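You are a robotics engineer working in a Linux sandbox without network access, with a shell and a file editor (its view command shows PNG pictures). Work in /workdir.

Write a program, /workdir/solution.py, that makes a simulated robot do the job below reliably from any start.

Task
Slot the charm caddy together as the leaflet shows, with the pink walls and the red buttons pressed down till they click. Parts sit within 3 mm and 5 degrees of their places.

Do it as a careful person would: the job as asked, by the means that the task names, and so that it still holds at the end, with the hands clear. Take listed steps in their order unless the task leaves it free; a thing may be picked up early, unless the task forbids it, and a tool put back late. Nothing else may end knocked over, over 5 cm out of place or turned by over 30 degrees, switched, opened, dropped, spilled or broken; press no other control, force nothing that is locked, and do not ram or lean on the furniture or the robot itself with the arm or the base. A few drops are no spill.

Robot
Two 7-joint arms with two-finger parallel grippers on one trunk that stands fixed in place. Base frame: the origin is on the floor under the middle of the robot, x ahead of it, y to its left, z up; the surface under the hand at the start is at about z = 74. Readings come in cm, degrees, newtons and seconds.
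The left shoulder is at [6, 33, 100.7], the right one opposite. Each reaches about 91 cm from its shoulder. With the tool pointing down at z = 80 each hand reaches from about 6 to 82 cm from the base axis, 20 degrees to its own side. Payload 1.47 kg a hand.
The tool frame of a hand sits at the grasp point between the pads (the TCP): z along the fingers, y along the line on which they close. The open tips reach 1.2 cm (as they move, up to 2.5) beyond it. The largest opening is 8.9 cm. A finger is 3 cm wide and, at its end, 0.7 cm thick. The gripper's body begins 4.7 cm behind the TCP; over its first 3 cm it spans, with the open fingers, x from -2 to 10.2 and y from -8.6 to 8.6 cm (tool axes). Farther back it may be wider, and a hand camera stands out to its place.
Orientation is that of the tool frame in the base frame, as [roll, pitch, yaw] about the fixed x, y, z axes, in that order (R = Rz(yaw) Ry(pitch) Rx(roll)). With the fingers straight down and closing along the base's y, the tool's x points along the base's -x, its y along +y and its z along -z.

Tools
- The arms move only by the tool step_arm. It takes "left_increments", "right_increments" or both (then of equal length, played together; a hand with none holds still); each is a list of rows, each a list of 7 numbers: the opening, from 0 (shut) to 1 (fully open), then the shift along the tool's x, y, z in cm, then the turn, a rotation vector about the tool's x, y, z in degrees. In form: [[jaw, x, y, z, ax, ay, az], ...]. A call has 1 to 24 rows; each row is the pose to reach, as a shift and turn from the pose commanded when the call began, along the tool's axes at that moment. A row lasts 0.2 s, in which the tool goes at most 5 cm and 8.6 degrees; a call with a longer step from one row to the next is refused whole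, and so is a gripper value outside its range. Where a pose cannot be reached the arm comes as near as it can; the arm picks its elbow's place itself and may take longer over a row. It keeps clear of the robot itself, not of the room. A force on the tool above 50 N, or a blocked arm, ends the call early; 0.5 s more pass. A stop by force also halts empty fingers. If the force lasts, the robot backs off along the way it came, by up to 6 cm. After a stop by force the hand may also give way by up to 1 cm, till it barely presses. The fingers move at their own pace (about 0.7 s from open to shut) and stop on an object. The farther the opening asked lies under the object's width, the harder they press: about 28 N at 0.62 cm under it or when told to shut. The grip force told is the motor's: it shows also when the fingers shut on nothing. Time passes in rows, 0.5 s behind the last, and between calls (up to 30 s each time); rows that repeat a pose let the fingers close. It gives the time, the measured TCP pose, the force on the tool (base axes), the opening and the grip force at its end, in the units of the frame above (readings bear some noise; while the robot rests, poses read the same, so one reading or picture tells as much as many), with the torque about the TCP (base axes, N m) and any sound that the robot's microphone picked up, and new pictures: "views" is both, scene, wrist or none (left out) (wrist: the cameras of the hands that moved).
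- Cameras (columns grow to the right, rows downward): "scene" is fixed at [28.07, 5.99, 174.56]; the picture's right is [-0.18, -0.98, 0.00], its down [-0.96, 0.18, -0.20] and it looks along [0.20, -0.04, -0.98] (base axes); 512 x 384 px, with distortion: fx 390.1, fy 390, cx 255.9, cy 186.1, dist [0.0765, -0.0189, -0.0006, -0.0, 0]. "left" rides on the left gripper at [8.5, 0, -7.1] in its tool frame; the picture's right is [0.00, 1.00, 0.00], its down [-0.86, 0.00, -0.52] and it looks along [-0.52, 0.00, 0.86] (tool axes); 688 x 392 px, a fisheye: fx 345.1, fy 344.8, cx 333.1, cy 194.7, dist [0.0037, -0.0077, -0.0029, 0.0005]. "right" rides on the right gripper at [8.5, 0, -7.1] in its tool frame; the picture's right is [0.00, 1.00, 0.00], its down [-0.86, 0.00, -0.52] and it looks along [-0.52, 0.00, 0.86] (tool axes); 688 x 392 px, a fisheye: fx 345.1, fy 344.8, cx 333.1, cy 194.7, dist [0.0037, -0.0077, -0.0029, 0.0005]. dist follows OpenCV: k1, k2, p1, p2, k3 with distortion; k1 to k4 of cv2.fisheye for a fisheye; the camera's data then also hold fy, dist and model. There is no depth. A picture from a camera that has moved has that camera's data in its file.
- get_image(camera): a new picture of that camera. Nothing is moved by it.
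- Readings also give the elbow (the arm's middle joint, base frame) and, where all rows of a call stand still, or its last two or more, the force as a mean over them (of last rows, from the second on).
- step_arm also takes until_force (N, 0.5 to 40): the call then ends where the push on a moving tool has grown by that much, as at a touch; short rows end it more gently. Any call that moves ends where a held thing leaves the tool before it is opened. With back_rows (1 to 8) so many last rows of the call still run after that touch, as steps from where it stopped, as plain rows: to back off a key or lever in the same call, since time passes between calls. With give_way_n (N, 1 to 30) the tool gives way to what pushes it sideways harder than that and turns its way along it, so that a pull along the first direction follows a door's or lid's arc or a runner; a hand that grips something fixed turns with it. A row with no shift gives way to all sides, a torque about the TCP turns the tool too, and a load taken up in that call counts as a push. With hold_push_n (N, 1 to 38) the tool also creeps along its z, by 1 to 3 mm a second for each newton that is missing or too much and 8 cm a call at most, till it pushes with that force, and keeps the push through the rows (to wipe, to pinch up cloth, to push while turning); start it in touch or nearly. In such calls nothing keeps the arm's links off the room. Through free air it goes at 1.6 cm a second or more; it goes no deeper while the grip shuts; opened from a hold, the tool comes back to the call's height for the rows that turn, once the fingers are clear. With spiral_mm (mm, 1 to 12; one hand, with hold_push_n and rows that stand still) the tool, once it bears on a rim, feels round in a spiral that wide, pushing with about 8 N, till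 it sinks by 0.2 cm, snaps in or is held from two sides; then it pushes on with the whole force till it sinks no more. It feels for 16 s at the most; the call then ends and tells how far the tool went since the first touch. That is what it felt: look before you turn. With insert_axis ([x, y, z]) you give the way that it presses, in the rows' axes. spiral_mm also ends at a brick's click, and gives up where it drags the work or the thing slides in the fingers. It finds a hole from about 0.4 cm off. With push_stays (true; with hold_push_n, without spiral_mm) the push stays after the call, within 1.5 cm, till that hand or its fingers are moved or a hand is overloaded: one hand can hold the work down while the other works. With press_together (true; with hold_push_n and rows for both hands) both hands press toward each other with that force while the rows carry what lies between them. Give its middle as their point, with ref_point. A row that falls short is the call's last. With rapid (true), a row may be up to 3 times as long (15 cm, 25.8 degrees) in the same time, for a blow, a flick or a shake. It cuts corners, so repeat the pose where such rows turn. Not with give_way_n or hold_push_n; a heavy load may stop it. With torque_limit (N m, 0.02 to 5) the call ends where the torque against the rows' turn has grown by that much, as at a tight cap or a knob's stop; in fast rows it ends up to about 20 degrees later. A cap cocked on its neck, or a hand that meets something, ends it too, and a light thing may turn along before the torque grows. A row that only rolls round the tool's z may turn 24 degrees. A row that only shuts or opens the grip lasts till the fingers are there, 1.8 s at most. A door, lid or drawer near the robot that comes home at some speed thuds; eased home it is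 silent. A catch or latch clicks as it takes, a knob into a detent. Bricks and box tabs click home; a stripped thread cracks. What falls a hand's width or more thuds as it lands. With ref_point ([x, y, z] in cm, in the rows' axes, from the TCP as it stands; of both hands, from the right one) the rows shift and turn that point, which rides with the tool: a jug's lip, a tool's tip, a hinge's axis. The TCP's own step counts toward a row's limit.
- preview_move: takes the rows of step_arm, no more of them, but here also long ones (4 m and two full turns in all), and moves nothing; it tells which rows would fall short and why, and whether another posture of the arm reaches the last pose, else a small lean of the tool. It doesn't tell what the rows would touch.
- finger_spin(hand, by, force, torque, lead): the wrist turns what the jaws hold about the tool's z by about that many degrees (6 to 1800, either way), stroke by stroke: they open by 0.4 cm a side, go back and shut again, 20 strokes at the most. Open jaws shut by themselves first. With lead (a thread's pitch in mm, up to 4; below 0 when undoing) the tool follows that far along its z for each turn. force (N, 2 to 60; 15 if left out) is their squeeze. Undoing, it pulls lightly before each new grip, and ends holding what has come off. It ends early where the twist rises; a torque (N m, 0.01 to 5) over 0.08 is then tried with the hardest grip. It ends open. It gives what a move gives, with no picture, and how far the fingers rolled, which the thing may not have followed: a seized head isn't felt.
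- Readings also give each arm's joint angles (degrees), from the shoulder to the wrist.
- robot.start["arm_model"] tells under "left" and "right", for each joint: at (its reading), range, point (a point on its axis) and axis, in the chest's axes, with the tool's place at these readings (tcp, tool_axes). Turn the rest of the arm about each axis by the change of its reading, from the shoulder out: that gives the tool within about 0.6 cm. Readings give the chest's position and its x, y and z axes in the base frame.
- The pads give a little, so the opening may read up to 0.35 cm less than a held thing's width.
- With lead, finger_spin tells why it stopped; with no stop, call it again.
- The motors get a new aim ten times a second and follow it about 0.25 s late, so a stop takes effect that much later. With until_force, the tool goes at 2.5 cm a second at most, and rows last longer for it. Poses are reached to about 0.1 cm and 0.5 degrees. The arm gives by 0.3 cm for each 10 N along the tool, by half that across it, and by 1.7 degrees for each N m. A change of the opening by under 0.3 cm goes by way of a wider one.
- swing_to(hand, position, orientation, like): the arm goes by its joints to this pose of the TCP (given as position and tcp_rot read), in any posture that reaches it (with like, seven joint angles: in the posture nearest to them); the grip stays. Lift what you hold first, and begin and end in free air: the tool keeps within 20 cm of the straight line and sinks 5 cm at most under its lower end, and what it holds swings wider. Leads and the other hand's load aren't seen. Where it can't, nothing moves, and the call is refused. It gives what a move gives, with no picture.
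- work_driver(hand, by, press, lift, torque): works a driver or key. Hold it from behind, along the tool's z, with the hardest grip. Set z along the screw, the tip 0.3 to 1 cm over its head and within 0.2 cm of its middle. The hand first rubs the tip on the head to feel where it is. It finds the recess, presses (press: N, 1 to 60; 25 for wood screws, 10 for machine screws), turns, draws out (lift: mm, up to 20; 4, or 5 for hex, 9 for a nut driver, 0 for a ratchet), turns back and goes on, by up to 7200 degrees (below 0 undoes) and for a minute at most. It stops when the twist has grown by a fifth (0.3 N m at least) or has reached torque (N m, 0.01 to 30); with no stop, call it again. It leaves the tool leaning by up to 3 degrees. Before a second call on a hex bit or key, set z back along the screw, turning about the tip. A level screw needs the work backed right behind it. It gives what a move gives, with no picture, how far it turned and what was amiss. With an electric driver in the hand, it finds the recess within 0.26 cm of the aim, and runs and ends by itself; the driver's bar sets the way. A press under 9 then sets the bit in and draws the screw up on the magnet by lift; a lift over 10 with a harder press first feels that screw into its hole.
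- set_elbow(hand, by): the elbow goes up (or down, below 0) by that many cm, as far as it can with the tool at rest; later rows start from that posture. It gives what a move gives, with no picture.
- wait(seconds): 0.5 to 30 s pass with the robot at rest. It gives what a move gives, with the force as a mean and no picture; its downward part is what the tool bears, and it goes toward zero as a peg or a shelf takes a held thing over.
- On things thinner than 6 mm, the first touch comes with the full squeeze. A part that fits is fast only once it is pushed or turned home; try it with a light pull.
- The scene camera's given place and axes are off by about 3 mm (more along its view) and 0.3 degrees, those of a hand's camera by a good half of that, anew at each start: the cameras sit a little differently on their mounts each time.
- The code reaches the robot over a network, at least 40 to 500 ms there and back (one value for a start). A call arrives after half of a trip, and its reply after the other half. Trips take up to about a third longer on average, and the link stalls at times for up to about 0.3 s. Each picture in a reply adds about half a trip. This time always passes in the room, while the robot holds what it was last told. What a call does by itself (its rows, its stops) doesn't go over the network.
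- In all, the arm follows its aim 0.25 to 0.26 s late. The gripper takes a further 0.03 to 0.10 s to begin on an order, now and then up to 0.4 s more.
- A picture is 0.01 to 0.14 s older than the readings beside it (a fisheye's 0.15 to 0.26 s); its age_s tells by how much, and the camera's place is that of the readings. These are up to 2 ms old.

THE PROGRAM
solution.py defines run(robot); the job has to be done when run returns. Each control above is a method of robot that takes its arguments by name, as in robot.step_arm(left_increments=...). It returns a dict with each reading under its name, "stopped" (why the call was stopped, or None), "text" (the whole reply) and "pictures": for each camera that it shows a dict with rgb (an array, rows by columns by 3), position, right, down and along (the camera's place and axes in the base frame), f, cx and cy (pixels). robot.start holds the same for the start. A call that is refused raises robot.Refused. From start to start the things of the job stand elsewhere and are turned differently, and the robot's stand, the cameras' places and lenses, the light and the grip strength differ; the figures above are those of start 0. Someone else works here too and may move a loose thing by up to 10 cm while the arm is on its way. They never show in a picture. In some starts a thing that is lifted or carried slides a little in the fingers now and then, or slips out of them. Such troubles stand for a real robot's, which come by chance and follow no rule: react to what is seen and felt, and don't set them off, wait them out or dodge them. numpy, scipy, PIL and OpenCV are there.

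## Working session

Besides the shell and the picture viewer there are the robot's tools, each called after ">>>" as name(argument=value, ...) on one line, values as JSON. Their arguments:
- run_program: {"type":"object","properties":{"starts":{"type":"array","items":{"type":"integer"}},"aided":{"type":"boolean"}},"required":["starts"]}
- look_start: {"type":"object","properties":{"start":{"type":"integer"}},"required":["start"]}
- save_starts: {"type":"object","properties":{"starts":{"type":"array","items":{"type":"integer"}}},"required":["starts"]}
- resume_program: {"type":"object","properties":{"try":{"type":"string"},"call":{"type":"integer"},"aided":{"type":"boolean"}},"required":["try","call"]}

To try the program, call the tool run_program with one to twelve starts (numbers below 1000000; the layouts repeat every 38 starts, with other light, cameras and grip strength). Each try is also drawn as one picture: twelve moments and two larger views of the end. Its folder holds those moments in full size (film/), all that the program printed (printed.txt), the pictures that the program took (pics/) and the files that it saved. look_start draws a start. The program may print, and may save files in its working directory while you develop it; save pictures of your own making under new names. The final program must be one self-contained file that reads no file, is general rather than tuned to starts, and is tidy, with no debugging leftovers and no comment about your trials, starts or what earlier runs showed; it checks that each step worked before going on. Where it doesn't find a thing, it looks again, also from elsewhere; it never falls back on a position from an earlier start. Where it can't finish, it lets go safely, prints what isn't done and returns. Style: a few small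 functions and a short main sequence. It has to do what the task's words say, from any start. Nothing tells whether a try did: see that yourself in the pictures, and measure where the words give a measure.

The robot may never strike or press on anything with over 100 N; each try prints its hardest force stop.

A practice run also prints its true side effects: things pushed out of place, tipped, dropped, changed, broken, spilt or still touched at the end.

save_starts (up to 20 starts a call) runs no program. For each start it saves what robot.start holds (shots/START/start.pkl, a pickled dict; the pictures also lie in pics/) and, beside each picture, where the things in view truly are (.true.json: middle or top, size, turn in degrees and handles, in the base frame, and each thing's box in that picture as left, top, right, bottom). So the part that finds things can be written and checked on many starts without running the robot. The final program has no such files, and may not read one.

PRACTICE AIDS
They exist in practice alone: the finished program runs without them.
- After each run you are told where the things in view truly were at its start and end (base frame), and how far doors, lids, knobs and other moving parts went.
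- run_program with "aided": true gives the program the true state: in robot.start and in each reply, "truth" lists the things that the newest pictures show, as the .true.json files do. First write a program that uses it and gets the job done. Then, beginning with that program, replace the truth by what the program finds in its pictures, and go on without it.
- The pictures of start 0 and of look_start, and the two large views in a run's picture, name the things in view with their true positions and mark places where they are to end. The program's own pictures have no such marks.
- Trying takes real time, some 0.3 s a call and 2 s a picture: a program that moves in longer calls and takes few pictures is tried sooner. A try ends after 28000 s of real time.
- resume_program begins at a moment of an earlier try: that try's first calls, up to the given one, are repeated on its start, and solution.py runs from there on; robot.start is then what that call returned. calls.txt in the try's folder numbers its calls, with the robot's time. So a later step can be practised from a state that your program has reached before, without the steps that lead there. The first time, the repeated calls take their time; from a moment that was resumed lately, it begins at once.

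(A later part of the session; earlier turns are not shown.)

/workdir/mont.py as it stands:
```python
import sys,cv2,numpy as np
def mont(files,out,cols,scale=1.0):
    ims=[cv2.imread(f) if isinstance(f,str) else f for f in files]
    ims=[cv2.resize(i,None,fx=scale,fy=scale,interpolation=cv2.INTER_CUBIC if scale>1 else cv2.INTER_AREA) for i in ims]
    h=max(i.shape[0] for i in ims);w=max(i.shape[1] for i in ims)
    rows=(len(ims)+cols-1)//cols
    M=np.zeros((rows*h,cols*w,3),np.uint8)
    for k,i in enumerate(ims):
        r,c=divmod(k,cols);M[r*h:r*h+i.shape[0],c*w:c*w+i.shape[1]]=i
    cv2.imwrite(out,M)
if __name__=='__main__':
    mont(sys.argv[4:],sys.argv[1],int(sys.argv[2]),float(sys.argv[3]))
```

>>> run_program(starts=[0], aided=true)

```text
start 0: the program ran to its end; ended at 375 s after 199 calls; force stops 0; side effects: none; picture: runs/010_start0/film.png
truly, at the start (base frame, cm): caddy floor middle [63.8, 2.7, 74.5], turned 169.0 degrees; divider middle [55.3, -14.6, 77.7], turned -93.0 degrees; end wall middle [55.0, -19.6, 81.3], turned -93.0 degrees; end wall middle [55.6, -9.6, 81.3], turned -93.0 degrees; handle bar middle [39.8, 1.0, 74.5], turned -72.0 degrees; long wall middle [60.6, 28.9, 78.1], turned -84.0 degrees; long wall middle [65.6, 29.4, 78.1], turned -84.0 degrees; locking button middle [70.2, 15.9, 74.7], turned 99.0 degrees; locking button middle [59.1, 15.4, 74.7], turned -84.0 degrees; slotted block middle [63.1, 29.1, 75.5], turned -84.0 degrees; address label middle [57.3, 50.5, 81.5], turned -90.0 degrees; label feeder middle [61.1, 50.5, 77.7], turned -90.0 degrees; slotted block middle [55.3, -14.6, 75.5], turned -3.0 degrees; blue tape gun middle [54.9, 65.4, 76.9], turned 10.0 degrees; leaflet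 middle [87.1, 13.0, 87.3], turned -93.0 degrees
truly, at the end (base frame, cm): caddy floor middle [54.1, 6.0, 74.5], turned 169.0 degrees; divider middle [54.1, 6.0, 77.5], turned -11.0 degrees; end wall middle [47.0, 7.4, 81.1], turned -11.0 degrees; end wall middle [61.1, 4.6, 81.1], turned -12.0 degrees; handle bar middle [44.6, 22.0, 74.5], turned -64.0 degrees; long wall middle [54.9, 9.9, 77.1], turned 169.0 degrees; long wall middle [53.3, 2.1, 77.1], turned 168.0 degrees; locking button middle [70.2, 15.9, 74.7], turned 99.0 degrees; locking button middle [59.1, 15.4, 74.7], turned -84.0 degrees; address label middle [57.3, 50.5, 81.5], turned -90.0 degrees; flower head middle [53.2, -48.9, 74.6], turned 3.0 degrees; flower head middle [53.2, -57.6, 74.6], turned -59.0 degrees; label feeder middle [61.1, 50.5, 77.7], turned -90.0 degrees; flower head middle [62.2, -40.5, 74.6], turned -28.0 degrees; flower head middle [62.1, -49.2, 74.6], turned -90.0 degrees; blue tape gun middle [54.9, 65.4, 76.9], turned 10.0 degrees
Not finished: the hand met something on its way
cpu 29 s, pictures 39
```

```bash
cd /workdir && cat runs/010_start0/log.txt | cut -c1-230 | head -150
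```

```text
   0.0 > survey  
   3.0   . r 11 [ 31.84 -42.04 103.02] y-54 e0.17/0.0 F [-0.1, 0.7, -0.1] g8.92 J [  18  -47  -26  141  -19   84 -124]   
   4.7   . l 5 [ 50.02  17.97 107.88] y3 e0.13/0.2 F [0.0, -0.2, 0.1] g8.91 J [  86   -6  -64  102   -6   81 -153]   
   5.6   . l 1 [ 50.02  17.98 108.08] y3 e0.08/0.4 F [-0.3, 0.1, -0.3] g8.91 J [  86   -7  -64  101   -6   82 -153]   
   5.6   pic 0 left 
   9.2   . l 11 [ 31.81  42.04 103.13] y54 e0.23/0.5 F [-0.1, -0.4, 0.4] g8.91 J [  41  -58  -38  139  -32   92 -109]   
  12.5   . r 12 [ 50.16 -11.94 107.98] y4 e0.17/0.2 F [-0.3, 0.2, -0.5] g8.92 J [  46    2  -20   96    1   82 -159]   
  13.4   . r 1 [ 50.04 -12.04 107.97] y4 e0.06/0.1 F [-0.1, 0.1, -0.3] g8.92 J [  46    2  -20   96    1   82 -158]   
  13.4   pic 1 right 
  17.0   . r 12 [ 31.81 -42.   102.72] y-54 e0.34/0.3 F [0.3, -0.2, 0.5] g8.92 J [  19  -48  -27  141  -19   84 -124]   
  17.0   pic 2 scene 
  17.0 < survey [('floor', '[63.72  2.85 74.  ] y-11.0', 'ERR[floor [-0.11  0.14 -0.  ] 0.0 tilt0]'), ('long wall', '[60.47 28.93 75.2 ] y-84.2', 'ERR[long wall [-0.05 -0.13  0.05] -0.2 tilt0]'), ('long wall', '[65.44 29.44 75.2 ]
  17.0 > bring_rack 
  17.0 > bring_floor 
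  17.0   floor_goal [63.72  2.85 74.  ] y-11.0 -> [54.  6. 74.] y-11.0 cost [0.81 0.  ]
  17.0   > slide  floor  
  17.0     choose cost 0.0 left lean 0 at [63.72  2.85 76.87] y169.0 goal [54.    6.   76.87] y169.0
  31.6     . l 18 [63.92  2.8  86.13] y169 e0.25/0.4 F [0.7, 0.4, -0.2] g6.99 J [ 48  47 -32  73  25  68   4]   
  33.3     . l 1 [63.56  2.84 83.81] y169 e0.17/0.2 F [0.5, -0.1, 0.4] g6.99 J [ 48  47 -31  76  25  64   3] {'until_force': 4}  
  33.3     pic 3 left 
  33.3     sighting match 0.94 [64.07  2.46 74.  ] y-11.0 ERR[floor [ 0.31 -0.19 -0.  ] -0.0 tilt0]
  36.9     . l 3 [64.18  2.37 77.93] y169 e0.16/0.4 F [0.6, 0.1, -0.3] g6.99 J [ 48  54 -30  75  29  58   2] {'until_force': 3}  
  38.7     . l 6 [64.11  2.44 76.86] y169 e0.74/0.1 F [0.0, 0.5, 0.1] g6.99 J [ 48  54 -30  76  29  57   2] {'until_force': 3} STOP(the force on the tool changed by as much) 
  39.6     . l 1 [64.13  2.42 76.84] y169 e0.33/0.1 F [-2.2, 0.1, 4.3] g7.02 J [ 48  54 -30  75  29  57   2]   
  44.6     . l 18 [54.47  5.85 76.8 ] y169 e0.52/0.5 F [0.9, -0.2, 9.2] g7.13 J [ 58  37 -32 108  28  43   0] {'until_force': 15} SHORT 
  45.9     . l 5 [54.24  5.85 78.23] y169 e5.57/0.1 F [1.2, 0.4, 0.1] g6.99 J [ 60  35 -34 108  28  45   0]  STOP(the held thing left the tool; the comman) 
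  45.9     pic 4 left 
  45.9     sighting match 0.80 [54.47  6.25 74.  ] y-10.3 ERR[floor [ 0.67  0.07 -0.  ] 0.7 tilt0]
  45.9   floor_goal [54.47  6.25 74.  ] y-10.3 -> [54.47  6.25 74.  ] y-10.3 cost [0.11 0.11]
  45.9 > calibrate  right
  49.8   . l 6 [54.05  5.89 85.81] y169 e0.29/0.3 F [1.2, 0.5, -0.3] g6.99 J [ 63  27 -38 106  20  53   5]   
  53.7   . l 16 [ 32.05  42.05 102.93] y-143 e0.10/0.5 F [-0.2, 0.3, 0.0] g6.99 J [ 34 -54 -35 140 -28  88  49]   
  58.1   . r 18 [51.43  5.82 92.13] y9 e0.16/0.2 F [0.9, -0.6, 0.3] g8.92 J [  47   27   -8   89    4   65 -151]   
  59.0   . r 1 [51.49  5.73 91.98] y9 e0.06/0.3 F [-0.4, 0.1, 0.0] g8.92 J [  47   27   -8   89    4   64 -152]   
  59.0   pic 5 right 
  62.3   . r 11 [53.62  9.11 91.96] y-71 e0.13/0.3 F [-0.8, -0.3, -0.5] g8.92 J [ 57  37 -22  75  14  70 -75]   
  63.4   . r 1 [53.43  9.13 91.98] y-71 e0.08/0.4 F [0.1, 0.4, 0.1] g8.92 J [ 57  36 -22  76  14  69 -75]   
  63.4   pic 6 right 
  68.3   . r 19 [57.02  4.64 91.92] y149 e0.11/0.5 F [0.4, 0.6, 0.0] g8.92 J [ 66  44 -46  74  31  75  51]   
  69.2   . r 1 [57.09  4.73 92.12] y149 e0.13/0.3 F [-0.4, -0.4, -0.2] g8.92 J [ 66  43 -46  74  31  75  52]   
  69.2   pic 7 right 
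  69.2   fit_mount agree 0.98
  69.2 < calibrate (array([ 0.12, -0.12, -0.24]), array([-0.45, -0.04, -0.03]), 'ERR[floor [-0.03 -0.11 -0.  ] 0.3 tilt0]')
  69.2 > calibrate  left
  74.4   . r 19 [ 32.17 -42.21 102.83] y93 e0.32/0.4 F [-0.6, -0.2, -0.3] g8.92 J [ 46 -62 -41 138 -35  95 107]   
  78.3   . l 15 [56.09  8.37 91.83] y-139 e0.28/0.3 F [0.5, 1.3, -0.5] g6.99 J [ 55  22 -33 100  14  62  58]   
  79.2   . l 1 [56.05  8.18 92.03] y-139 e0.05/0.2 F [-0.1, -0.3, -0.1] g6.99 J [ 55  22 -33 100  14  62  58]   
  79.2   pic 8 left 
  84.1   . l 19 [53.32  3.25 91.95] y80 e0.07/0.3 F [0.0, -0.1, -0.3] g6.99 J [ 44  20 -14 100   5  61 -71]   
  85.0   . l 1 [53.24  3.23 92.11] y81 e0.11/0.2 F [0.3, 0.1, -0.5] g6.99 J [ 44  20 -14 100   5  61 -71]   
  85.0   pic 9 left 
  88.3   . l 11 [50.77  6.14 91.98] y1 e0.04/0.5 F [-0.1, 0.4, -0.1] g6.99 J [  34   12   -3  110    0   58 -148]   
  89.2   . l 1 [50.66  6.14 91.91] y1 e0.13/0.1 F [0.7, -0.5, -0.7] g6.99 J [  34   12   -3  110    1   58 -149]   
  89.2   pic 10 left 
  89.2   fit_mount agree 0.98
  89.2 < calibrate (array([-0.1 , -0.14, -0.32]), array([-0.39, -0.18, -0.02]), 'ERR[floor [ 0.08 -0.   -0.  ] 0.3 tilt0]')
  89.2 > install  long wall
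  89.2   > pick  long wall  
  89.2     choose cost 0.3 left lean 0 at [60.47 28.93 81.4 ] y-84.2 goal [54.62 10.21 80.3 ] y169.3
  95.1     . l 22 [53.59 19.4  92.27] y164 e0.09/0.3 F [-0.1, 0.1, -0.2] g2.55 J [ 39   8 -24 116   4  57  -2]   
  98.8     . l 15 [55.45 28.46 92.31] y-84 e0.10/0.3 F [0.2, -0.1, 0.2] g2.55 J [ 37   9 -34 115   6  58  97]   
  99.7     . l 1 [55.51 28.34 92.39] y-85 e0.09/0.4 F [0.6, -0.3, -0.2] g2.55 J [ 37   9 -33 115   6  58  96]   
  99.7     pic 11 left 
  99.7     sighting match 0.95 [60.6  28.86 75.2 ] y-83.9 ERR[long wall [ 0.04 -0.01  0.05] 0.1 tilt0] ERR[long wall [ 0.   -0.03  0.05] 0.1 tilt0]
 101.5     . l 3 [60.68 28.94 92.44] y-84 e0.12/0.3 F [0.2, 1.5, -0.4] g2.55 J [ 35  20 -35 102  13  62  91]   
 105.0     . l 3 [60.6  28.79 85.41] y-84 e0.07/0.2 F [0.4, 0.9, -0.3] g2.55 J [ 34  26 -32 107  17  52  89] {'until_force': 4}  
 105.0     pic 12 left 
 105.0     sighting match 0.94 [60.64 28.91 75.2 ] y-84.0 ERR[long wall [-0.01  0.04  0.05] -0.0 tilt0] ERR[long wall [-0.03  0.02  0.05] -0.0 tilt0]
 106.4     . l 1 [60.61 28.84 84.37] y-84 e0.05/0.3 F [0.3, 0.2, -0.3] g2.55 J [ 33  27 -32 108  18  51  89]   
 107.3     . l 1 [60.62 28.85 84.4 ] y-84 e0.03/0.2 F [0.9, 0.7, 0.4] g2.55 J [ 33  26 -32 108  18  51  88]   
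 109.2     . l 6 [60.77 28.92 81.45] y-84 e0.15/0.2 F [0.0, 0.2, -0.3] g2.55 J [ 32  30 -30 108  20  47  87] {'until_force': 4}  
 110.8     . l 2 [60.74 28.9  81.45] y-84 e0.04/0.0 F [-1.1, 0.0, 0.7] g0.61 J [ 32  30 -30 108  20  47  87]   
 112.3     . l 4 [60.76 28.91 84.42] y-84 e0.04/0.0 F [0.0, 0.5, -0.4] g0.61 J [ 33  27 -32 107  18  51  88]   
 112.3   < pick True
 112.3   > insert  left 
 113.8     . l 4 [60.71 28.9  89.74] y-84 e0.05/0.1 F [1.0, 0.1, -0.9] g0.61 J [ 34  22 -33 104  14  58  91]   
 117.5     . l 15 [54.79 10.27 89.89] y170 e0.20/0.6 F [0.9, -1.0, 0.1] g0.61 J [ 36  17 -12 108   4  56  11]   
 119.7     . l 2 [54.6  10.15 86.27] y169 e0.09/0.3 F [0.0, 0.4, -0.9] g0.61 J [ 38  20 -14 110   6  51  10] {'until_force': 4}  
 119.7     pic 13 left  held ERR[long wall [ 0.03  0.04 -0.03] 0.0 tilt0]
 119.7     sighting match 0.96 [53.92  6.3  74.  ] y-10.8 ERR[floor [ 0.12  0.03 -0.  ] 0.2 tilt0]
 122.3     . l 2 [54.68 10.29 82.48] y170 e0.08/0.3 F [0.3, 0.4, -0.7] g0.61 J [ 38  24 -13 112   7  46  10] {'until_force': 4}  
 122.3     pic 14 left  held ERR[long wall [-0.03 -0.01 -0.02] -0.5 tilt0]
 122.3     sighting match 0.96 [53.91  6.27 74.  ] y-10.8 ERR[floor [ 0.12 -0.01 -0.  ] 0.2 tilt0]
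 123.7     . l 1 [54.75 10.11 81.78] y169 e0.09/0.3 F [0.0, 0.7, -0.9] g0.61 J [ 37  24 -13 112   8  45   9]   
 124.6     . l 1 [54.69 10.24 81.71] y169 e0.07/0.4 F [0.0, 0.3, -0.2] g0.61 J [ 37  24 -13 112   8  45   9]   
 125.5     . l 1 [54.67 10.12 81.76] y169 e0.08/0.7 F [0.5, -1.0, -1.0] g0.61 J [ 37  25 -13 111   7  46  10]   
 128.0     . l 8 [54.8  10.19 80.37] y169 e0.53/0.2 F [0.4, -0.5, 0.6] g0.61 J [ 37  26 -13 112   8  43   9] {'until_force': 6} STOP(the force on the tool changed by as much) snap
 128.0   < insert True
 129.3   . l 2 [54.8  10.19 80.38] y169 e0.01/0.5 F [-0.2, -0.2, -0.5] g2.61 J [ 37  26 -12 112   8  43   8]   
 131.0   . l 5 [54.66 10.25 86.41] y169 e0.16/0.0 F [0.4, 0.2, 1.2] g2.61 J [ 37  20 -13 110   6  51  10]   
 131.0 > install  long wall
 131.0   > pick  long wall  
 131.0     choose cost 0.3 left lean 0 at [65.61 29.44 81.4 ] y-84.0 goal [53.17  2.34 80.3 ] y169.2
 134.8     . l 15 [60.58 28.91 92.32] y-84 e0.10/0.4 F [-0.6, -0.1, -0.1] g2.61 J [ 33  20 -33 103  12  61  92]   
 135.7     . l 1 [60.67 28.98 92.4 ] y-84 e0.07/0.3 F [-1.5, 0.3, -0.8] g2.61 J [ 33  20 -33 102  12  61  92]   
 135.7     pic 15 left 
 135.7     sighting match 0.94 [65.73 29.41 75.2 ] y-84.2 ERR[long wall [-0.01  0.03  0.05] -0.2 tilt0] 
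 138.3     . l 3 [65.77 29.34 92.48] y-84 e0.12/0.5 F [-0.1, 0.4, -0.4] g2.61 J [ 29  31 -33  87  17  68  89]   
 142.0     . l 3 [65.74 29.35 85.34] y-84 e0.09/0.3 F [0.6, -0.6, -0.2] g2.61 J [ 28  35 -30  93  20  58  87] {'until_force': 4}  
 142.0     pic 16 left 
 142.0     sighting match 0.93 [65.8  29.37 75.2 ] y-84.3 ERR[long wall [0.04 0.1  0.05] -0.3 tilt0] 
 143.5     . l 1 [65.72 29.44 84.38] y-84 e0.08/0.2 F [0.0, 0.2, -0.3] g2.61 J [ 28  36 -30  93  21  57  86]   
 144.6     . l 1 [65.86 29.4  84.38] y-84 e0.08/0.1 F [0.1, 0.2, -0.6] g2.61 J [ 28  36 -30  93  21  57  86]   
 146.3     . l 1 [65.78 29.39 84.44] y-84 e0.04/0.6 F [-0.5, 0.5, -0.4] g2.61 J [ 28  36 -30  93  20  57  87]   
 148.2     . l 6 [65.68 29.46 81.31] y-84 e0.15/0.1 F [-0.3, 0.4, 0.5] g2.61 J [ 27  38 -29  94  22  53  85] {'until_force': 4}  
 149.5     . l 2 [65.79 29.39 81.31] y-84 e0.13/0.0 F [0.2, -0.3, 0.2] g0.62 J [ 27  38 -29  94  22  53  86]   
 151.0     . l 4 [65.67 29.44 84.24] y-84 e0.15/0.0 F [-0.3, -0.2, -1.7] g0.62 J [ 28  36 -30  93  21  56  86]   
 151.0   < pick True
 151.0   > insert  left 
 153.1     . l 7 [65.68 29.46 94.52] y-84 e0.15/0.0 F [-0.1, 0.2, -1.3] g0.62 J [ 28  29 -32  86  16  70  89]   
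 156.9     . l 15 [53.15  2.49 94.27] y169 e0.18/0.4 F [0.7, 0.0, -0.9] g0.62 J [ 43  19 -12  98   4  64  19]   
 160.8     . l 4 [53.15  2.31 86.17] y169 e0.07/0.3 F [0.5, 1.2, -0.9] g0.62 J [ 42  24 -10 104   5  52  19] {'until_force': 4}  
 160.8     pic 17 left  held ERR[long wall [0.01 0.01 0.01] 0.2 tilt0]
 160.8     sighting match 0.95 [54.06  6.29 74.  ] y-11.0 ERR[floor [ 0.06  0.   -0.  ] -0.0 tilt0] ERR[long wall [-0.12 -0.04 -0.05] -0.0 tilt0]
 163.6     . l 2 [53.27  2.44 82.34] y169 e0.08/0.2 F [0.3, -0.2, -0.2] g0.62 J [ 42  28 -10 105   6  48  18] {'until_force': 4}  
 163.6     pic 18 left  held ERR[long wall [ 0.01 -0.04 -0.02] 0.2 tilt0]
 163.6     sighting match 0.94 [54.06  6.23 74.  ] y-11.0 ERR[floor [ 0.07 -0.06 -0.  ] -0.0 tilt0] ERR[long wall [-0.13  0.02 -0.05] -0.0 tilt0]
 165.1     . l 1 [53.2   2.17 81.52] y169 e0.18/0.7 F [1.1, 0.6, -0.3] g0.62 J [ 41  29  -9 104   6  48  18]   
 166.0     . l 1 [53.29  2.34 81.7 ] y169 e0.10/0.4 F [0.2, 0.7, -0.4] g0.62 J [ 41  28  -9 105   6  47  18]   
 167.0     . l 1 [53.27  2.3  81.65] y169 e0.04/0.4 F [0.2, -0.3, -0.3] g0.62 J [ 42  28 -10 105   6  47  18]   
 169.4     . l 8 [53.23  2.34 80.24] y169 e0.53/0.1 F [-0.1, 0.8, -2.1] g0.62 J [ 41  30  -9 105   6  45  18] {'until_force': 6} STOP(the force on the tool changed by as much) snap
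 169.4   < insert True
 170.7   . l 2 [53.24  2.34 80.25] y169 e0.01/0.0 F [-0.5, 0.0, 0.4] g2.62 J [ 41  30  -9 105   6  45  18]   
 172.4   . l 5 [53.19  2.27 86.28] y169 e0.09/0.1 F [-0.1, -0.2, 0.1] g2.62 J [ 41  24 -10 103   5  53  19]   
 172.4 > return_rack  
 172.4 > install  divider
 172.4   > pick  divider  
 172.4     choose cost 18.1 left lean -27 at [ 53.69 -14.62  80.73] y176.4 goal [53.73  4.56 80.53] y-101.0
 174.7     . l 4 [53.18  2.27 91.36] y169 e0.05/0.1 F [0.5, 0.6, -0.1] g2.07 J [ 41  21 -10  99   4  60  19]   
 176.6     . l 5 [54.07 -9.63 91.91] y176 e0.12/0.2 F [-1.4, -0.7, -0.6] g2.07 J [ 60  24 -16 102 -20  36  56]   
 177.5     . l 1 [53.96 -9.58 91.63] y176 e0.12/0.2 F [0.3, -0.1, 0.0] g2.07 J [ 60  24 -16 102 -20  36  57]   
 177.5     pic 19 left 
 177.5     sighting match 0.93 [ 55.07 -19.63  75.2 ] y-3.3 ERR[end wall [ 0.07 -0.03  0.  ] -0.3 tilt0] ERR[end wall [ 0.04 -0.05  0.  ] -0.3 tilt0]
 179.1     . l 2 [ 53.76 -14.6   91.76] y177 e0.12/0.5 F [0.3, 0.4, -0.2] g2.07 J [ 61  30 -15  92 -19  40  59]   
 182.7     . l 3 [ 53.58 -14.52  84.77] y177 e0.09/0.4 F [0.7, 0.6, -0.3] g2.07 J [ 61  36 -15  95 -20  33  62] {'until_force': 4}  
 182.7     pic 20 left 
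 182.7     sighting match 0.80 [ 55.09 -19.64  75.2 ] y-3.3 ERR[end wall [ 0.09 -0.03  0.  ] -0.3 tilt0] ERR[end wall [ 0.08 -0.05  0.  ] -0.3 tilt0]
 184.1     . l 1 [ 53.74 -14.55  83.79] y177 e0.07/0.4 F [-0.1, 0.0, 0.3] g2.07 J [ 61  37 -15  96 -20  31  63]   
 185.0     . l 1 [ 53.63 -14.6   83.62] y177 e0.14/0.4 F [0.6, 0.0, 0.0] g2.07 J [ 61  38 -15  95 -20  32  63]   
 186.1     . l 1 [ 53.66 -14.54  83.75] y177 e0.05/0.3 F [0.0, -0.2, 0.3] g2.07 J [ 62  37 -15  95 -21  31  63]   
 188.0     . l 6 [ 53.75 -14.57  80.76] y177 e0.06/0.3 F [-0.6, -0.2, 0.8] g2.07 J [ 61  41 -16  96 -21  28  65] {'until_force': 4}  
 189.3     . l 2 [ 53.74 -14.56  80.75] y177 e0.02/0.0 F [-0.1, 0.1, 0.1] g0.59 J [ 61  41 -16  96 -21  28  65]   
 190.8     . l 4 [ 53.73 -14.51  83.64] y177 e0.12/0.0 F [0.3, -0.3, 0.1] g0.59 J [ 61  37 -15  96 -20  31  63]   
 190.8   < pick True
 190.8   > insert  left 
 193.1     . l 8 [ 53.7  -14.57  94.49] y177 e0.07/0.0 F [0.4, -0.5, -1.0] g0.59 J [ 61  29 -14  90 -18  44  58]   
 196.2     . l 11 [53.91  4.64 94.45] y-101 e0.17/0.4 F [0.2, 0.3, -0.6] g0.59 J [ 64  31 -32  85  -9  79 116]   
 198.4     . l 2 [53.64  4.49 90.59] y-101 e0.16/0.1 F [0.3, -0.4, -0.8] g0.59 J [ 64  33 -31  89  -8  74 118] {'until_force': 4}  
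 198.4     pic 21 left  held ERR[divider [-0.    0.05  0.03] 0.0 tilt0]
 198.4     sighting match 0.90 [54.08  6.32 74.  ] y-10.8 ERR[floor [ 0.06  0.13 -0.  ] 0.2 tilt0] ERR[long wall [-0.02 -0.05 -0.05] 0.2 tilt0]
```

View /workdir/runs/010_start0/film.png

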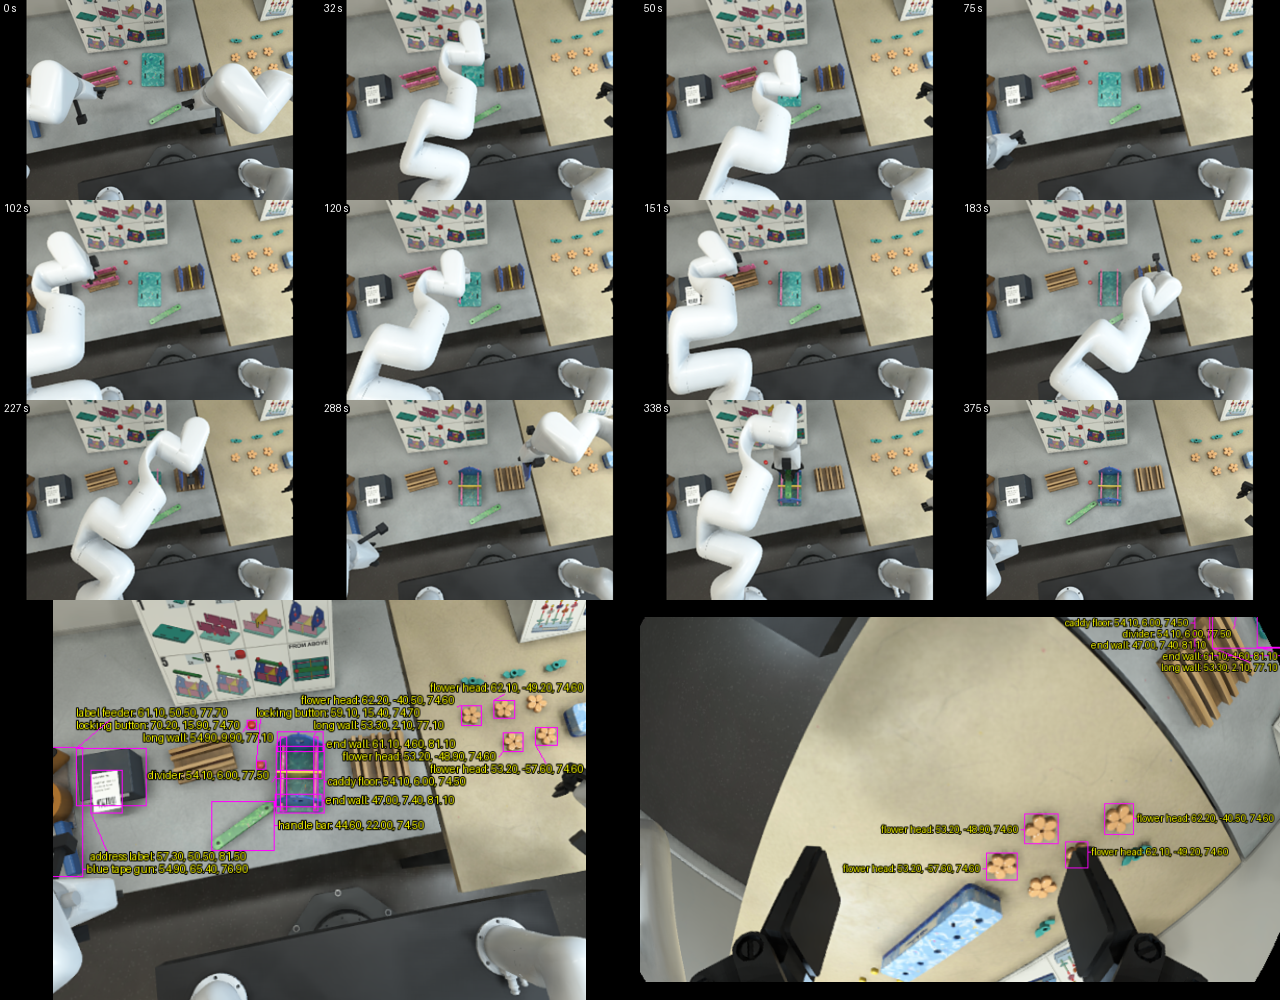

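```bash
cd /workdir && cat runs/010_start0/log.txt | cut -c1-230 | tail -n +151
```

```text
 201.3     . l 2 [53.78  4.78 86.76] y-101 e0.09/0.2 F [0.0, 0.4, 0.0] g0.59 J [ 64  35 -31  92  -8  69 119] {'until_force': 4}  
 201.3     pic 22 left  held ERR[divider [0.1  0.02 0.41] 0.0 tilt2]
 201.3     sighting match 0.92 [54.1   6.29 74.  ] y-10.8 ERR[floor [ 0.08  0.11 -0.  ] 0.2 tilt0] ERR[long wall [-0.04 -0.03 -0.05] 0.2 tilt0]
 202.7     . l 1 [53.95  4.6  86.06] y-100 e0.18/0.4 F [-0.4, 0.5, 0.0] g0.59 J [ 63  36 -30  91  -7  69 119]   
 203.6     . l 1 [53.66  4.69 86.04] y-101 e0.13/0.3 F [0.0, 0.2, -0.6] g0.59 J [ 64  36 -30  92  -8  68 119]   
 204.6     . l 1 [53.82  4.75 85.97] y-101 e0.12/0.2 F [0.4, -0.9, -0.4] g0.59 J [ 64  36 -30  92  -7  68 119]   
 209.9     . l 22 [53.8   4.65 81.06] y-100 e0.51/0.7 F [-0.6, -0.2, 0.4] g0.59 J [ 63  41 -29  93  -6  64 121] {'until_force': 6} STOP(the force on the tool changed by as much) 
 209.9   < insert True
 211.2   . l 2 [53.8   4.66 81.06] y-100 e0.01/0.5 F [-1.0, -0.1, -0.2] g2.07 J [ 62  41 -29  93  -6  63 120]   
 213.0   . l 5 [53.74  4.65 87.09] y-100 e0.07/0.1 F [0.5, 0.4, -0.7] g2.07 J [ 64  35 -30  91  -8  70 119]   
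 213.0 > install  end wall
 213.0   > pick  end wall  
 213.0     choose cost 0.1 left lean 0 at [55.67 -9.65 85.2 ] y-3.3 goal [61.17  4.94 85.  ] y79.2
 215.0     . l 4 [53.82  4.73 91.76] y-100 e0.12/0.0 F [-0.3, 0.3, -0.7] g2.61 J [ 64  32 -31  87  -9  76 118]   
 220.1     . l 22 [54.99 -0.69 94.23] y111 e0.13/0.5 F [0.2, -0.1, -0.4] g2.61 J [ 35  18  -3 100  10  53 -42]   
 224.3     . l 17 [55.99 -4.7  96.21] y-3 e0.05/0.4 F [-0.8, 0.1, 0.1] g2.61 J [  29   33   12   73   -7   75 -142]   
 225.2     . l 1 [55.94 -4.61 96.14] y-3 e0.08/0.4 F [-0.5, 0.7, -0.2] g2.61 J [  28   32   12   75   -7   74 -143]   
 225.2     pic 23 left 
 225.2     sighting match 0.95 [ 55.25 -19.57  75.2 ] y-3.7 ERR[end wall [0.05 0.03 0.  ] -0.7 tilt0] ERR[end wall [0.1  0.01 0.  ] -0.7 tilt0]
 226.9     . l 2 [55.92 -9.48 96.35] y-4 e0.19/0.3 F [0.9, 0.5, 0.0] g2.61 J [  33   40   13   61   -9   79 -140]   
 230.4     . l 3 [55.87 -9.63 89.15] y-4 e0.07/0.3 F [-0.6, 0.2, -0.1] g2.61 J [  34   42   10   70   -8   69 -139] {'until_force': 4}  
 230.4     pic 24 left 
 230.4     sighting match 0.95 [ 55.23 -19.54  75.2 ] y-3.2 ERR[end wall [0.02 0.06 0.  ] -0.2 tilt0] ERR[end wall [-0.02  0.04  0.  ] -0.2 tilt0]
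 232.0     . l 1 [56.01 -9.62 88.24] y-3 e0.10/0.5 F [-0.8, -0.2, -0.2] g2.61 J [  33   42   11   71   -7   67 -139]   
 232.9     . l 1 [55.86 -9.56 88.13] y-3 e0.11/0.3 F [-0.8, -0.2, -0.5] g2.61 J [  34   42   10   72   -8   67 -138]   
 233.8     . l 1 [55.97 -9.61 88.26] y-3 e0.08/0.2 F [0.1, -0.6, -0.2] g2.61 J [  34   42   10   70   -8   68 -139]   
 235.9     . l 6 [55.93 -9.54 85.12] y-3 e0.08/0.2 F [0.5, 0.4, 1.1] g2.61 J [  33   44   10   73   -8   64 -138] {'until_force': 4}  
 237.4     . l 2 [55.93 -9.55 85.14] y-3 e0.02/0.0 F [-0.9, -1.0, 0.0] g0.61 J [  33   44   10   73   -8   64 -138]   
 238.9     . l 4 [55.94 -9.52 88.15] y-3 e0.03/0.1 F [0.2, -0.2, 0.2] g0.61 J [  33   42   11   71   -8   68 -139]   
 238.9   < pick True
 238.9   > insert  left 
 241.4     . l 8 [55.95 -9.49 98.77] y-3 e0.09/0.1 F [0.0, -0.4, -0.3] g0.61 J [  34   42   12   55   -8   84 -139]   
 244.5     . l 12 [61.2   4.97 98.89] y79 e0.10/0.4 F [-0.1, 0.9, -1.0] g0.61 J [ 30  30  -5  73   3  77 -76]   
 246.9     . l 2 [61.22  4.87 94.82] y79 e0.14/0.1 F [0.2, 0.1, -0.2] g0.61 J [ 30  30  -4  78   2  71 -75] {'until_force': 4}  
 246.9     pic 25 left  held ERR[end wall [ 0.21  0.01 -0.02] 0.2 tilt0]
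 246.9     sighting match 0.94 [54.15  6.15 74.  ] y-10.5 ERR[floor [ 0.06 -0.04 -0.  ] -0.5 tilt0] ERR[long wall [-0.08 -0.   -0.05] -0.5 tilt0]
 250.0     . l 2 [61.18  4.76 91.19] y80 e0.07/0.3 F [-0.4, 0.8, -1.0] g0.61 J [ 30  32  -4  82   2  66 -75] {'until_force': 4}  
 250.0     pic 26 left  held ERR[end wall [ 0.12  0.02 -0.05] -0.4 tilt1]
 250.0     sighting match 0.94 [54.15  6.13 74.  ] y-10.6 ERR[floor [ 0.06 -0.06 -0.  ] -0.6 tilt0] ERR[long wall [-0.09  0.02 -0.05] -0.6 tilt0]
 251.4     . l 1 [61.28  4.75 90.5 ] y80 e0.09/0.3 F [0.2, -0.8, -0.4] g0.61 J [ 30  32  -4  83   2  65 -75]   
 252.3     . l 1 [61.16  4.77 90.48] y79 e0.07/0.6 F [0.2, -0.1, -0.8] g0.61 J [ 30  32  -4  82   3  65 -76]   
 253.2     . l 1 [61.25  4.74 90.43] y80 e0.04/0.3 F [-0.2, 0.0, -0.1] g0.61 J [ 30  32  -4  83   2  65 -75]   
 258.3     . l 22 [61.19  4.69 84.97] y80 e0.08/0.2 F [1.5, 0.9, -0.6] g0.61 J [ 30  36  -3  87   2  57 -75] {'until_force': 6}  
 259.9     . l 3 [61.22  4.7  84.96] y79 e0.52/0.5 F [-0.9, 0.8, 0.4] g0.61 J [ 30  36  -3  87   2  57 -75] {'until_force': 6} STOP(the force on the tool changed by as much) 
 259.9   < insert True
 261.2   . l 2 [61.23  4.7  84.96] y79 e0.01/0.1 F [0.1, 0.1, 0.3] g2.61 J [ 30  36  -3  87   2  57 -75]   
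 262.9   . l 5 [61.18  4.77 90.85] y79 e0.14/0.1 F [0.3, -0.7, 0.4] g2.61 J [ 29  32  -3  83   2  65 -75]   
 262.9 > install  end wall
 262.9   > pick  end wall  
 262.9     choose cost 0.1 right lean 0 at [ 55.23 -19.54  85.2 ] y176.8 goal [47.07  7.46 85.  ] y-100.6
 264.1     . l 1 [61.19  4.68 91.26] y79 e0.11/0.2 F [0.1, -0.2, 0.0] g2.61 J [ 29  32  -3  82   2  66 -75]   
 268.2     . l 17 [ 31.85  42.   103.14] y125 e0.21/0.2 F [-0.2, 0.6, 0.5] g2.61 J [  8 -44 -19 141 -13  82 -59]   
 271.3     . r 12 [ 54.97 -24.49  96.21] y177 e0.05/0.3 F [-0.4, -0.6, -0.2] g2.55 J [117 -44 -87 108 -45  80  45]   
 272.2     . r 1 [ 54.94 -24.63  96.21] y177 e0.10/0.3 F [0.4, -0.4, 0.2] g2.55 J [117 -44 -87 108 -46  79  45]   
 272.2     pic 27 right 
 272.2     sighting match 0.97 [ 55.08 -19.67  75.2 ] y-3.6 ERR[end wall [-0.12 -0.08  0.  ] -0.6 tilt0] 
 273.8     . r 2 [ 55.03 -19.63  96.31] y177 e0.13/0.5 F [0.1, -0.4, -0.3] g2.55 J [125 -43 -90 106 -44  78  49]   
 277.4     . r 3 [ 55.01 -19.65  89.09] y177 e0.13/0.3 F [-0.4, -0.4, -0.5] g2.55 J [127 -47 -97 111 -50  71  53] {'until_force': 4}  
 277.4     pic 28 right 
 277.4     sighting match 0.82 [ 54.76 -19.67  75.2 ] y-3.4 ERR[end wall [-0.44 -0.09  0.  ] -0.4 tilt0] 
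 279.1     . r 1 [ 55.11 -19.73  88.23] y177 e0.08/0.1 F [-1.1, 0.7, -0.9] g2.55 J [128 -47 -98 112 -51  70  53]   
 280.0     . r 1 [ 55.01 -19.63  88.23] y176 e0.07/0.3 F [-0.5, -0.3, -0.1] g2.55 J [127 -47 -97 112 -51  70  53]   
 280.9     . r 1 [ 55.06 -19.77  88.19] y176 e0.09/0.3 F [0.6, -0.9, 0.0] g2.55 J [127 -47 -98 112 -51  70  53]   
 283.0     . r 5 [ 55.1  -19.7   85.17] y177 e0.06/0.5 F [-0.9, -1.0, -0.2] g2.55 J [ 130  -49 -101  113  -54   67   54] {'until_force': 4}  
 284.5     . r 2 [ 55.12 -19.69  85.19] y177 e0.03/0.1 F [0.5, 0.5, 0.4] g0.59 J [ 130  -49 -101  113  -54   67   54]   
 286.0     . r 4 [ 55.16 -19.73  88.19] y177 e0.06/0.1 F [-0.9, 0.4, -0.1] g0.59 J [128 -47 -98 112 -51  70  52]   
 286.0   < pick True
 286.0   > insert  right 
 287.9     . r 6 [ 55.04 -19.76  96.59] y177 e0.13/0.1 F [-0.1, -0.7, -0.7] g0.59 J [125 -43 -90 105 -44  80  49]   
 291.0     . r 12 [47.02  7.58 96.61] y-100 e0.08/0.4 F [-0.4, 0.5, -0.2] g0.59 J [171 -53 -95  86 -54  88  -4]   
 292.4     . r 1 [47.12  7.47 95.03] y-100 e0.08/0.1 F [0.1, -0.1, 0.0] g0.59 J [171 -56 -95  88 -55  87  -3] {'until_force': 4}  
 292.4     pic 29 right  held ERR[end wall [-0.19 -0.04 -0.06] 0.5 tilt1]
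 292.4     sighting match 0.93 [54.07  5.81 74.  ] y-11.1 ERR[floor [-0.02 -0.09 -0.  ] -0.1 tilt0] ERR[long wall [-0.07  0.15 -0.05] -0.1 tilt0]
 295.2     . r 2 [46.97  7.36 91.13] y-101 e0.12/0.2 F [-0.1, -0.8, -0.5] g0.59 J [170 -58 -97  92 -57  83  -1] {'until_force': 4}  
 295.2     pic 30 right  held ERR[end wall [-0.21  0.   -0.06] 0.0 tilt0]
 295.2     sighting match 0.95 [54.06  5.87 74.  ] y-11.1 ERR[floor [-0.03 -0.04 -0.  ] -0.1 tilt0] ERR[long wall [-0.06  0.1  -0.05] -0.1 tilt0]
 296.8     . r 1 [46.95  7.31 90.52] y-101 e0.07/0.1 F [0.3, -0.1, -0.3] g0.59 J [170 -58 -97  93 -58  82  -1]   
 297.7     . r 1 [47.15  7.29 90.54] y-102 e0.15/0.4 F [-0.2, -0.5, 0.1] g0.59 J [170 -58 -98  92 -58  82  -1]   
 298.6     . r 1 [46.98  7.36 90.46] y-101 e0.05/0.2 F [-0.5, 0.2, -0.4] g0.59 J [170 -58 -98  93 -58  82  -1]   
 303.7     . r 22 [46.99  7.33 84.98] y-101 e0.02/0.1 F [-0.3, -0.4, 1.0] g0.59 J [ 170  -61 -102   96  -62   77    1] {'until_force': 6}  
 305.1     . r 2 [46.98  7.33 84.98] y-101 e0.49/0.2 F [-0.6, -0.8, 0.5] g0.59 J [ 170  -61 -102   96  -62   77    1] {'until_force': 6} STOP(the force on the tool changed by as much) 
 305.1   < insert True
 306.4   . r 2 [46.98  7.33 84.98] y-101 e0.00/0.0 F [-0.2, -0.1, -0.1] g2.59 J [ 170  -61 -102   96  -62   77    1]   
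 308.1   . r 5 [46.95  7.32 90.95] y-101 e0.04/0.1 F [0.1, -0.5, 0.1] g2.59 J [170 -57 -98  92 -57  82  -1]   
 308.1 > install  handle bar
 308.1   > pick  handle bar  
 308.1     choose cost 12.4 left lean 27 at [39.96  0.3  76.99] y108.7 goal [54.64  5.76 88.39] y168.9
 312.8     . r 18 [ 31.97 -42.   102.98] y-165 e0.04/0.5 F [0.2, 1.1, -0.2] g2.59 J [ 66 -78 -43 136 -45 110  21]   
 316.6     . l 15 [39.96  0.29 91.66] y109 e0.05/0.3 F [-0.1, -0.6, 1.4] g4.42 J [ 34  24  19  94 -16  90 -15]   
 318.8     . l 2 [39.9   0.25 87.94] y108 e0.10/0.2 F [-0.2, 0.5, 1.0] g4.42 J [ 34  27  19  96 -17  85 -14] {'until_force': 4}  
 318.8     pic 31 left 
 318.8     sighting match 0.98 [39.8   0.92 74.  ] y-71.8 ERR[handle bar [ 0.08 -0.03  0.  ] 0.2 tilt0]
 320.2     . l 1 [40.02  0.45 87.96] y108 e0.10/0.2 F [0.9, 0.2, 0.0] g4.42 J [ 33  26  18  97 -17  84 -14]   
 323.7     . l 3 [40.02  0.4  80.94] y108 e0.07/0.3 F [0.7, -0.6, 0.0] g4.42 J [ 34  32  18 100 -19  76 -12] {'until_force': 4}  
 323.7     pic 32 left 
 323.7     sighting match 0.97 [39.81  0.89 74.  ] y-71.8 ERR[handle bar [ 0.1  -0.02  0.  ] 0.2 tilt0]
 325.1     . l 1 [40.04  0.36 80.07] y108 e0.10/0.3 F [-0.1, 0.3, -0.3] g4.42 J [ 34  33  17 100 -19  75 -11]   
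 326.0     . l 1 [39.96  0.22 79.92] y108 e0.15/0.3 F [0.2, -0.1, 0.0] g4.42 J [ 34  34  17 100 -20  75 -11]   
 326.9     . l 1 [39.99  0.4  80.04] y108 e0.07/0.2 F [0.4, 0.8, -1.0] g4.42 J [ 34  33  17 100 -19  75 -11]   
 329.0     . l 6 [39.92  0.43 76.96] y108 e0.11/0.4 F [-0.5, 0.4, 0.5] g4.42 J [ 34  36  17 101 -21  71 -10] {'until_force': 4}  
 330.5     . l 2 [39.92  0.41 76.97] y108 e0.02/0.0 F [-0.1, -0.2, 0.4] g2.58 J [ 34  36  17 101 -21  71 -10]   
 332.0     . l 4 [39.94  0.36 80.02] y108 e0.07/0.4 F [-0.3, -0.1, -0.4] g2.58 J [ 34  33  18 100 -20  75 -11]   
 332.0   < pick True
 332.0   > insert  left 
 334.5     . l 8 [39.96  0.35 91.7 ] y108 e0.03/0.0 F [-0.4, -0.2, 0.0] g2.58 J [ 34  24  19  94 -16  90 -15]   
 337.0     . l 9 [54.57  5.83 95.15] y169 e0.06/0.1 F [-0.3, -1.2, 0.0] g2.58 J [ 22  46   7  52   3 108  18]   
 338.0     . l 1 [54.61  5.74 95.18] y169 e0.05/0.2 F [-0.3, -0.5, -0.5] g2.58 J [ 22  46   7  52   3 108  18]   
 338.0     pic 33 left  held ERR[handle bar [ 0.11 -0.04  0.01] -0.3 tilt1]
 338.0     sighting NONE [54.06  5.87 74.  ] y-11.1 ERR[floor [-0.01 -0.14 -0.  ] -0.1 tilt0] ERR[long wall [ 0.04  0.12 -0.05] -0.1 tilt0]
 338.0     > refind  left 
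 338.0       pic 34 left  held ERR[handle bar [ 0.11 -0.04  0.01] -1.3 tilt1]
 338.0       pic 35 scene  held ERR[handle bar [ 0.11 -0.04  0.01] -1.3 tilt1]
 338.0       > survey  
 344.8         . l 22 [ 50.52  16.1  105.99] y29 e0.19/0.3 F [0.0, 0.0, -0.2] g2.58 J [   9   -3   13  106   -3   74 -129]   
 346.4         . l 4 [ 49.93  18.04 108.03] y3 e0.09/0.3 F [0.1, 0.3, -0.4] g2.58 J [   8   -3   10  102    0   81 -158]   
 347.3         . l 1 [ 50.06  18.03 108.01] y3 e0.07/0.4 F [0.9, 1.2, -0.5] g2.58 J [   8   -3   10  102    0   81 -158]   
 347.3         pic 36 left  held ERR[handle bar [ 0.11 -0.01  0.02] -0.6 tilt27]
 350.7         . l 11 [ 32.05  42.01 102.9 ] y54 e0.11/0.7 F [-0.3, 0.6, -0.1] g2.58 J [ -10  -40   -7  141   -5   80 -140]   
 355.9         . r 22 [ 49.26 -13.24 107.75] y-4 e0.08/0.2 F [0.4, -0.2, -0.3] g8.87 J [ 144  -69  -59   93  -64  118 -107]   
 357.0         . r 2 [ 50.02 -12.04 107.95] y3 e0.07/0.4 F [0.0, 0.7, -0.7] g8.87 J [ 147  -68  -60   90  -65  118 -114]   
 357.9         . r 1 [ 50.02 -12.05 107.96] y4 e0.07/0.5 F [-0.3, -0.4, -0.6] g8.87 J [ 146  -69  -60   91  -65  117 -114]   
 357.9         pic 37 right  held ERR[handle bar [ 0.2  -0.01  0.3 ] -0.1 tilt28]
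 361.5         . r 12 [ 31.99 -41.96 103.12] y-54 e0.13/0.2 F [0.0, -0.3, -0.4] g8.87 J [ 87 -94 -38 133 -52 129 -74]   
 361.5         pic 38 scene  held ERR[handle bar [ 0.2  -0.    0.31] -0.1 tilt28]
 361.5       < survey [('floor', '[54.11  6.   74.  ] y-11.6', 'ERR[floor [ 0.01  0.01 -0.  ] -0.6 tilt0]'), ('long wall', '[54.91  9.92 74.1 ] y168.4', 'ERR[long wall [-0.01 -0.02 -0.05] -0.6 tilt0]'), ('long wall', '[53.31  2.08
 371.5     . l 19 [49.07 14.6  94.56] y140 e10.71/29.0 F [0.5, -1.1, -1.7] g0.00 J [-10  21  42  97 -16  87  -4]  STOP(the held thing left the tool; the comman) thud
Not finished: the hand met something on its way
 374.6 . l 12 [ 31.78  42.19 103.11] y-175 e0.31/0.5 F [0.1, -0.8, -0.4] g0.00 J [-34 -42  10 142   7  80 -22]   
cpu 29 s, pictures 39
```

```bash
cd /workdir && ls runs/010_start0 runs/010_start0/film; tail -30 runs/010_start0/calls.txt | cut -c1-300; cat dev/sh.py
```

```text
runs/010_start0:
calls.txt
film
film.png
log.txt
pics
printed.txt
shots.pkl
solution.py

runs/010_start0/film:
00_0s.png
01_32s.png
02_50s.png
03_75s.png
04_102s.png
05_120s.png
06_151s.png
07_183s.png
08_227s.png
09_288s.png
10_338s.png
11_375s.png
170 318.8 s step_arm
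171 319.0 s get_image
172 320.2 s step_arm
173 323.7 s step_arm
174 323.9 s get_image
175 325.1 s step_arm
176 326.0 s step_arm
177 326.9 s step_arm
178 329.0 s step_arm
179 330.5 s step_arm
180 332.0 s step_arm
181 334.5 s step_arm
182 337.0 s step_arm
183 338.0 s step_arm
184 338.2 s get_image
185 338.9 s get_image
186 339.3 s get_image
187 344.8 s step_arm
188 346.4 s step_arm
189 347.3 s step_arm
190 347.5 s get_image
191 350.7 s step_arm
192 355.9 s step_arm
193 357.0 s step_arm
194 357.9 s step_arm
195 358.2 s get_image
196 361.5 s step_arm
197 361.7 s get_image
198 371.5 s step_arm
199 374.6 s step_arm
import sys,pickle,cv2,numpy as np
sys.path.insert(0,'/workdir')
from mont import mont
S=pickle.load(open(sys.argv[1]+'/shots.pkl','rb'))
idx=[int(i) for i in sys.argv[4].split(',')]
ims=[S[i]['pic']['rgb'][:,:,::-1].copy() for i in idx]
if len(sys.argv)>5: ims=[cv2.rotate(i,cv2.ROTATE_180) for i in ims]
mont(ims,'/workdir/v/a.png',int(sys.argv[2]),float(sys.argv[3]))
```

```bash
cd /workdir; ls -la --time-style=full-iso runs/010_start0 | head; python3 dev/sh.py runs/010_start0 2 1 20,22,28,33,32,36
```

```text
total 31940
drwxr-xr-x  4 agent agent     4096 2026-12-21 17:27:56.044274488 +0000 .
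drwxr-xr-x 21 agent agent     4096 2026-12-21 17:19:10.896274488 +0000 ..
-rw-r--r--  1 agent agent     4061 1970-01-01 00:00:00.000000000 +0000 calls.txt
drwxr-xr-x  2 agent agent     4096 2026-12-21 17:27:55.696274488 +0000 film
-rw-r--r--  1 agent agent  1502491 1970-01-01 00:00:00.000000000 +0000 film.png
-rw-r--r--  1 agent agent    28368 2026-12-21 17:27:38.428274488 +0000 log.txt
drwxr-xr-x  2 agent agent     4096 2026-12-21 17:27:20.700020970 +0000 pics
-rw-r--r--  1 agent agent       71 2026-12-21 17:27:38.428274488 +0000 printed.txt
-rw-r--r--  1 agent agent 31096653 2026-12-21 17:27:38.424274488 +0000 shots.pkl
```

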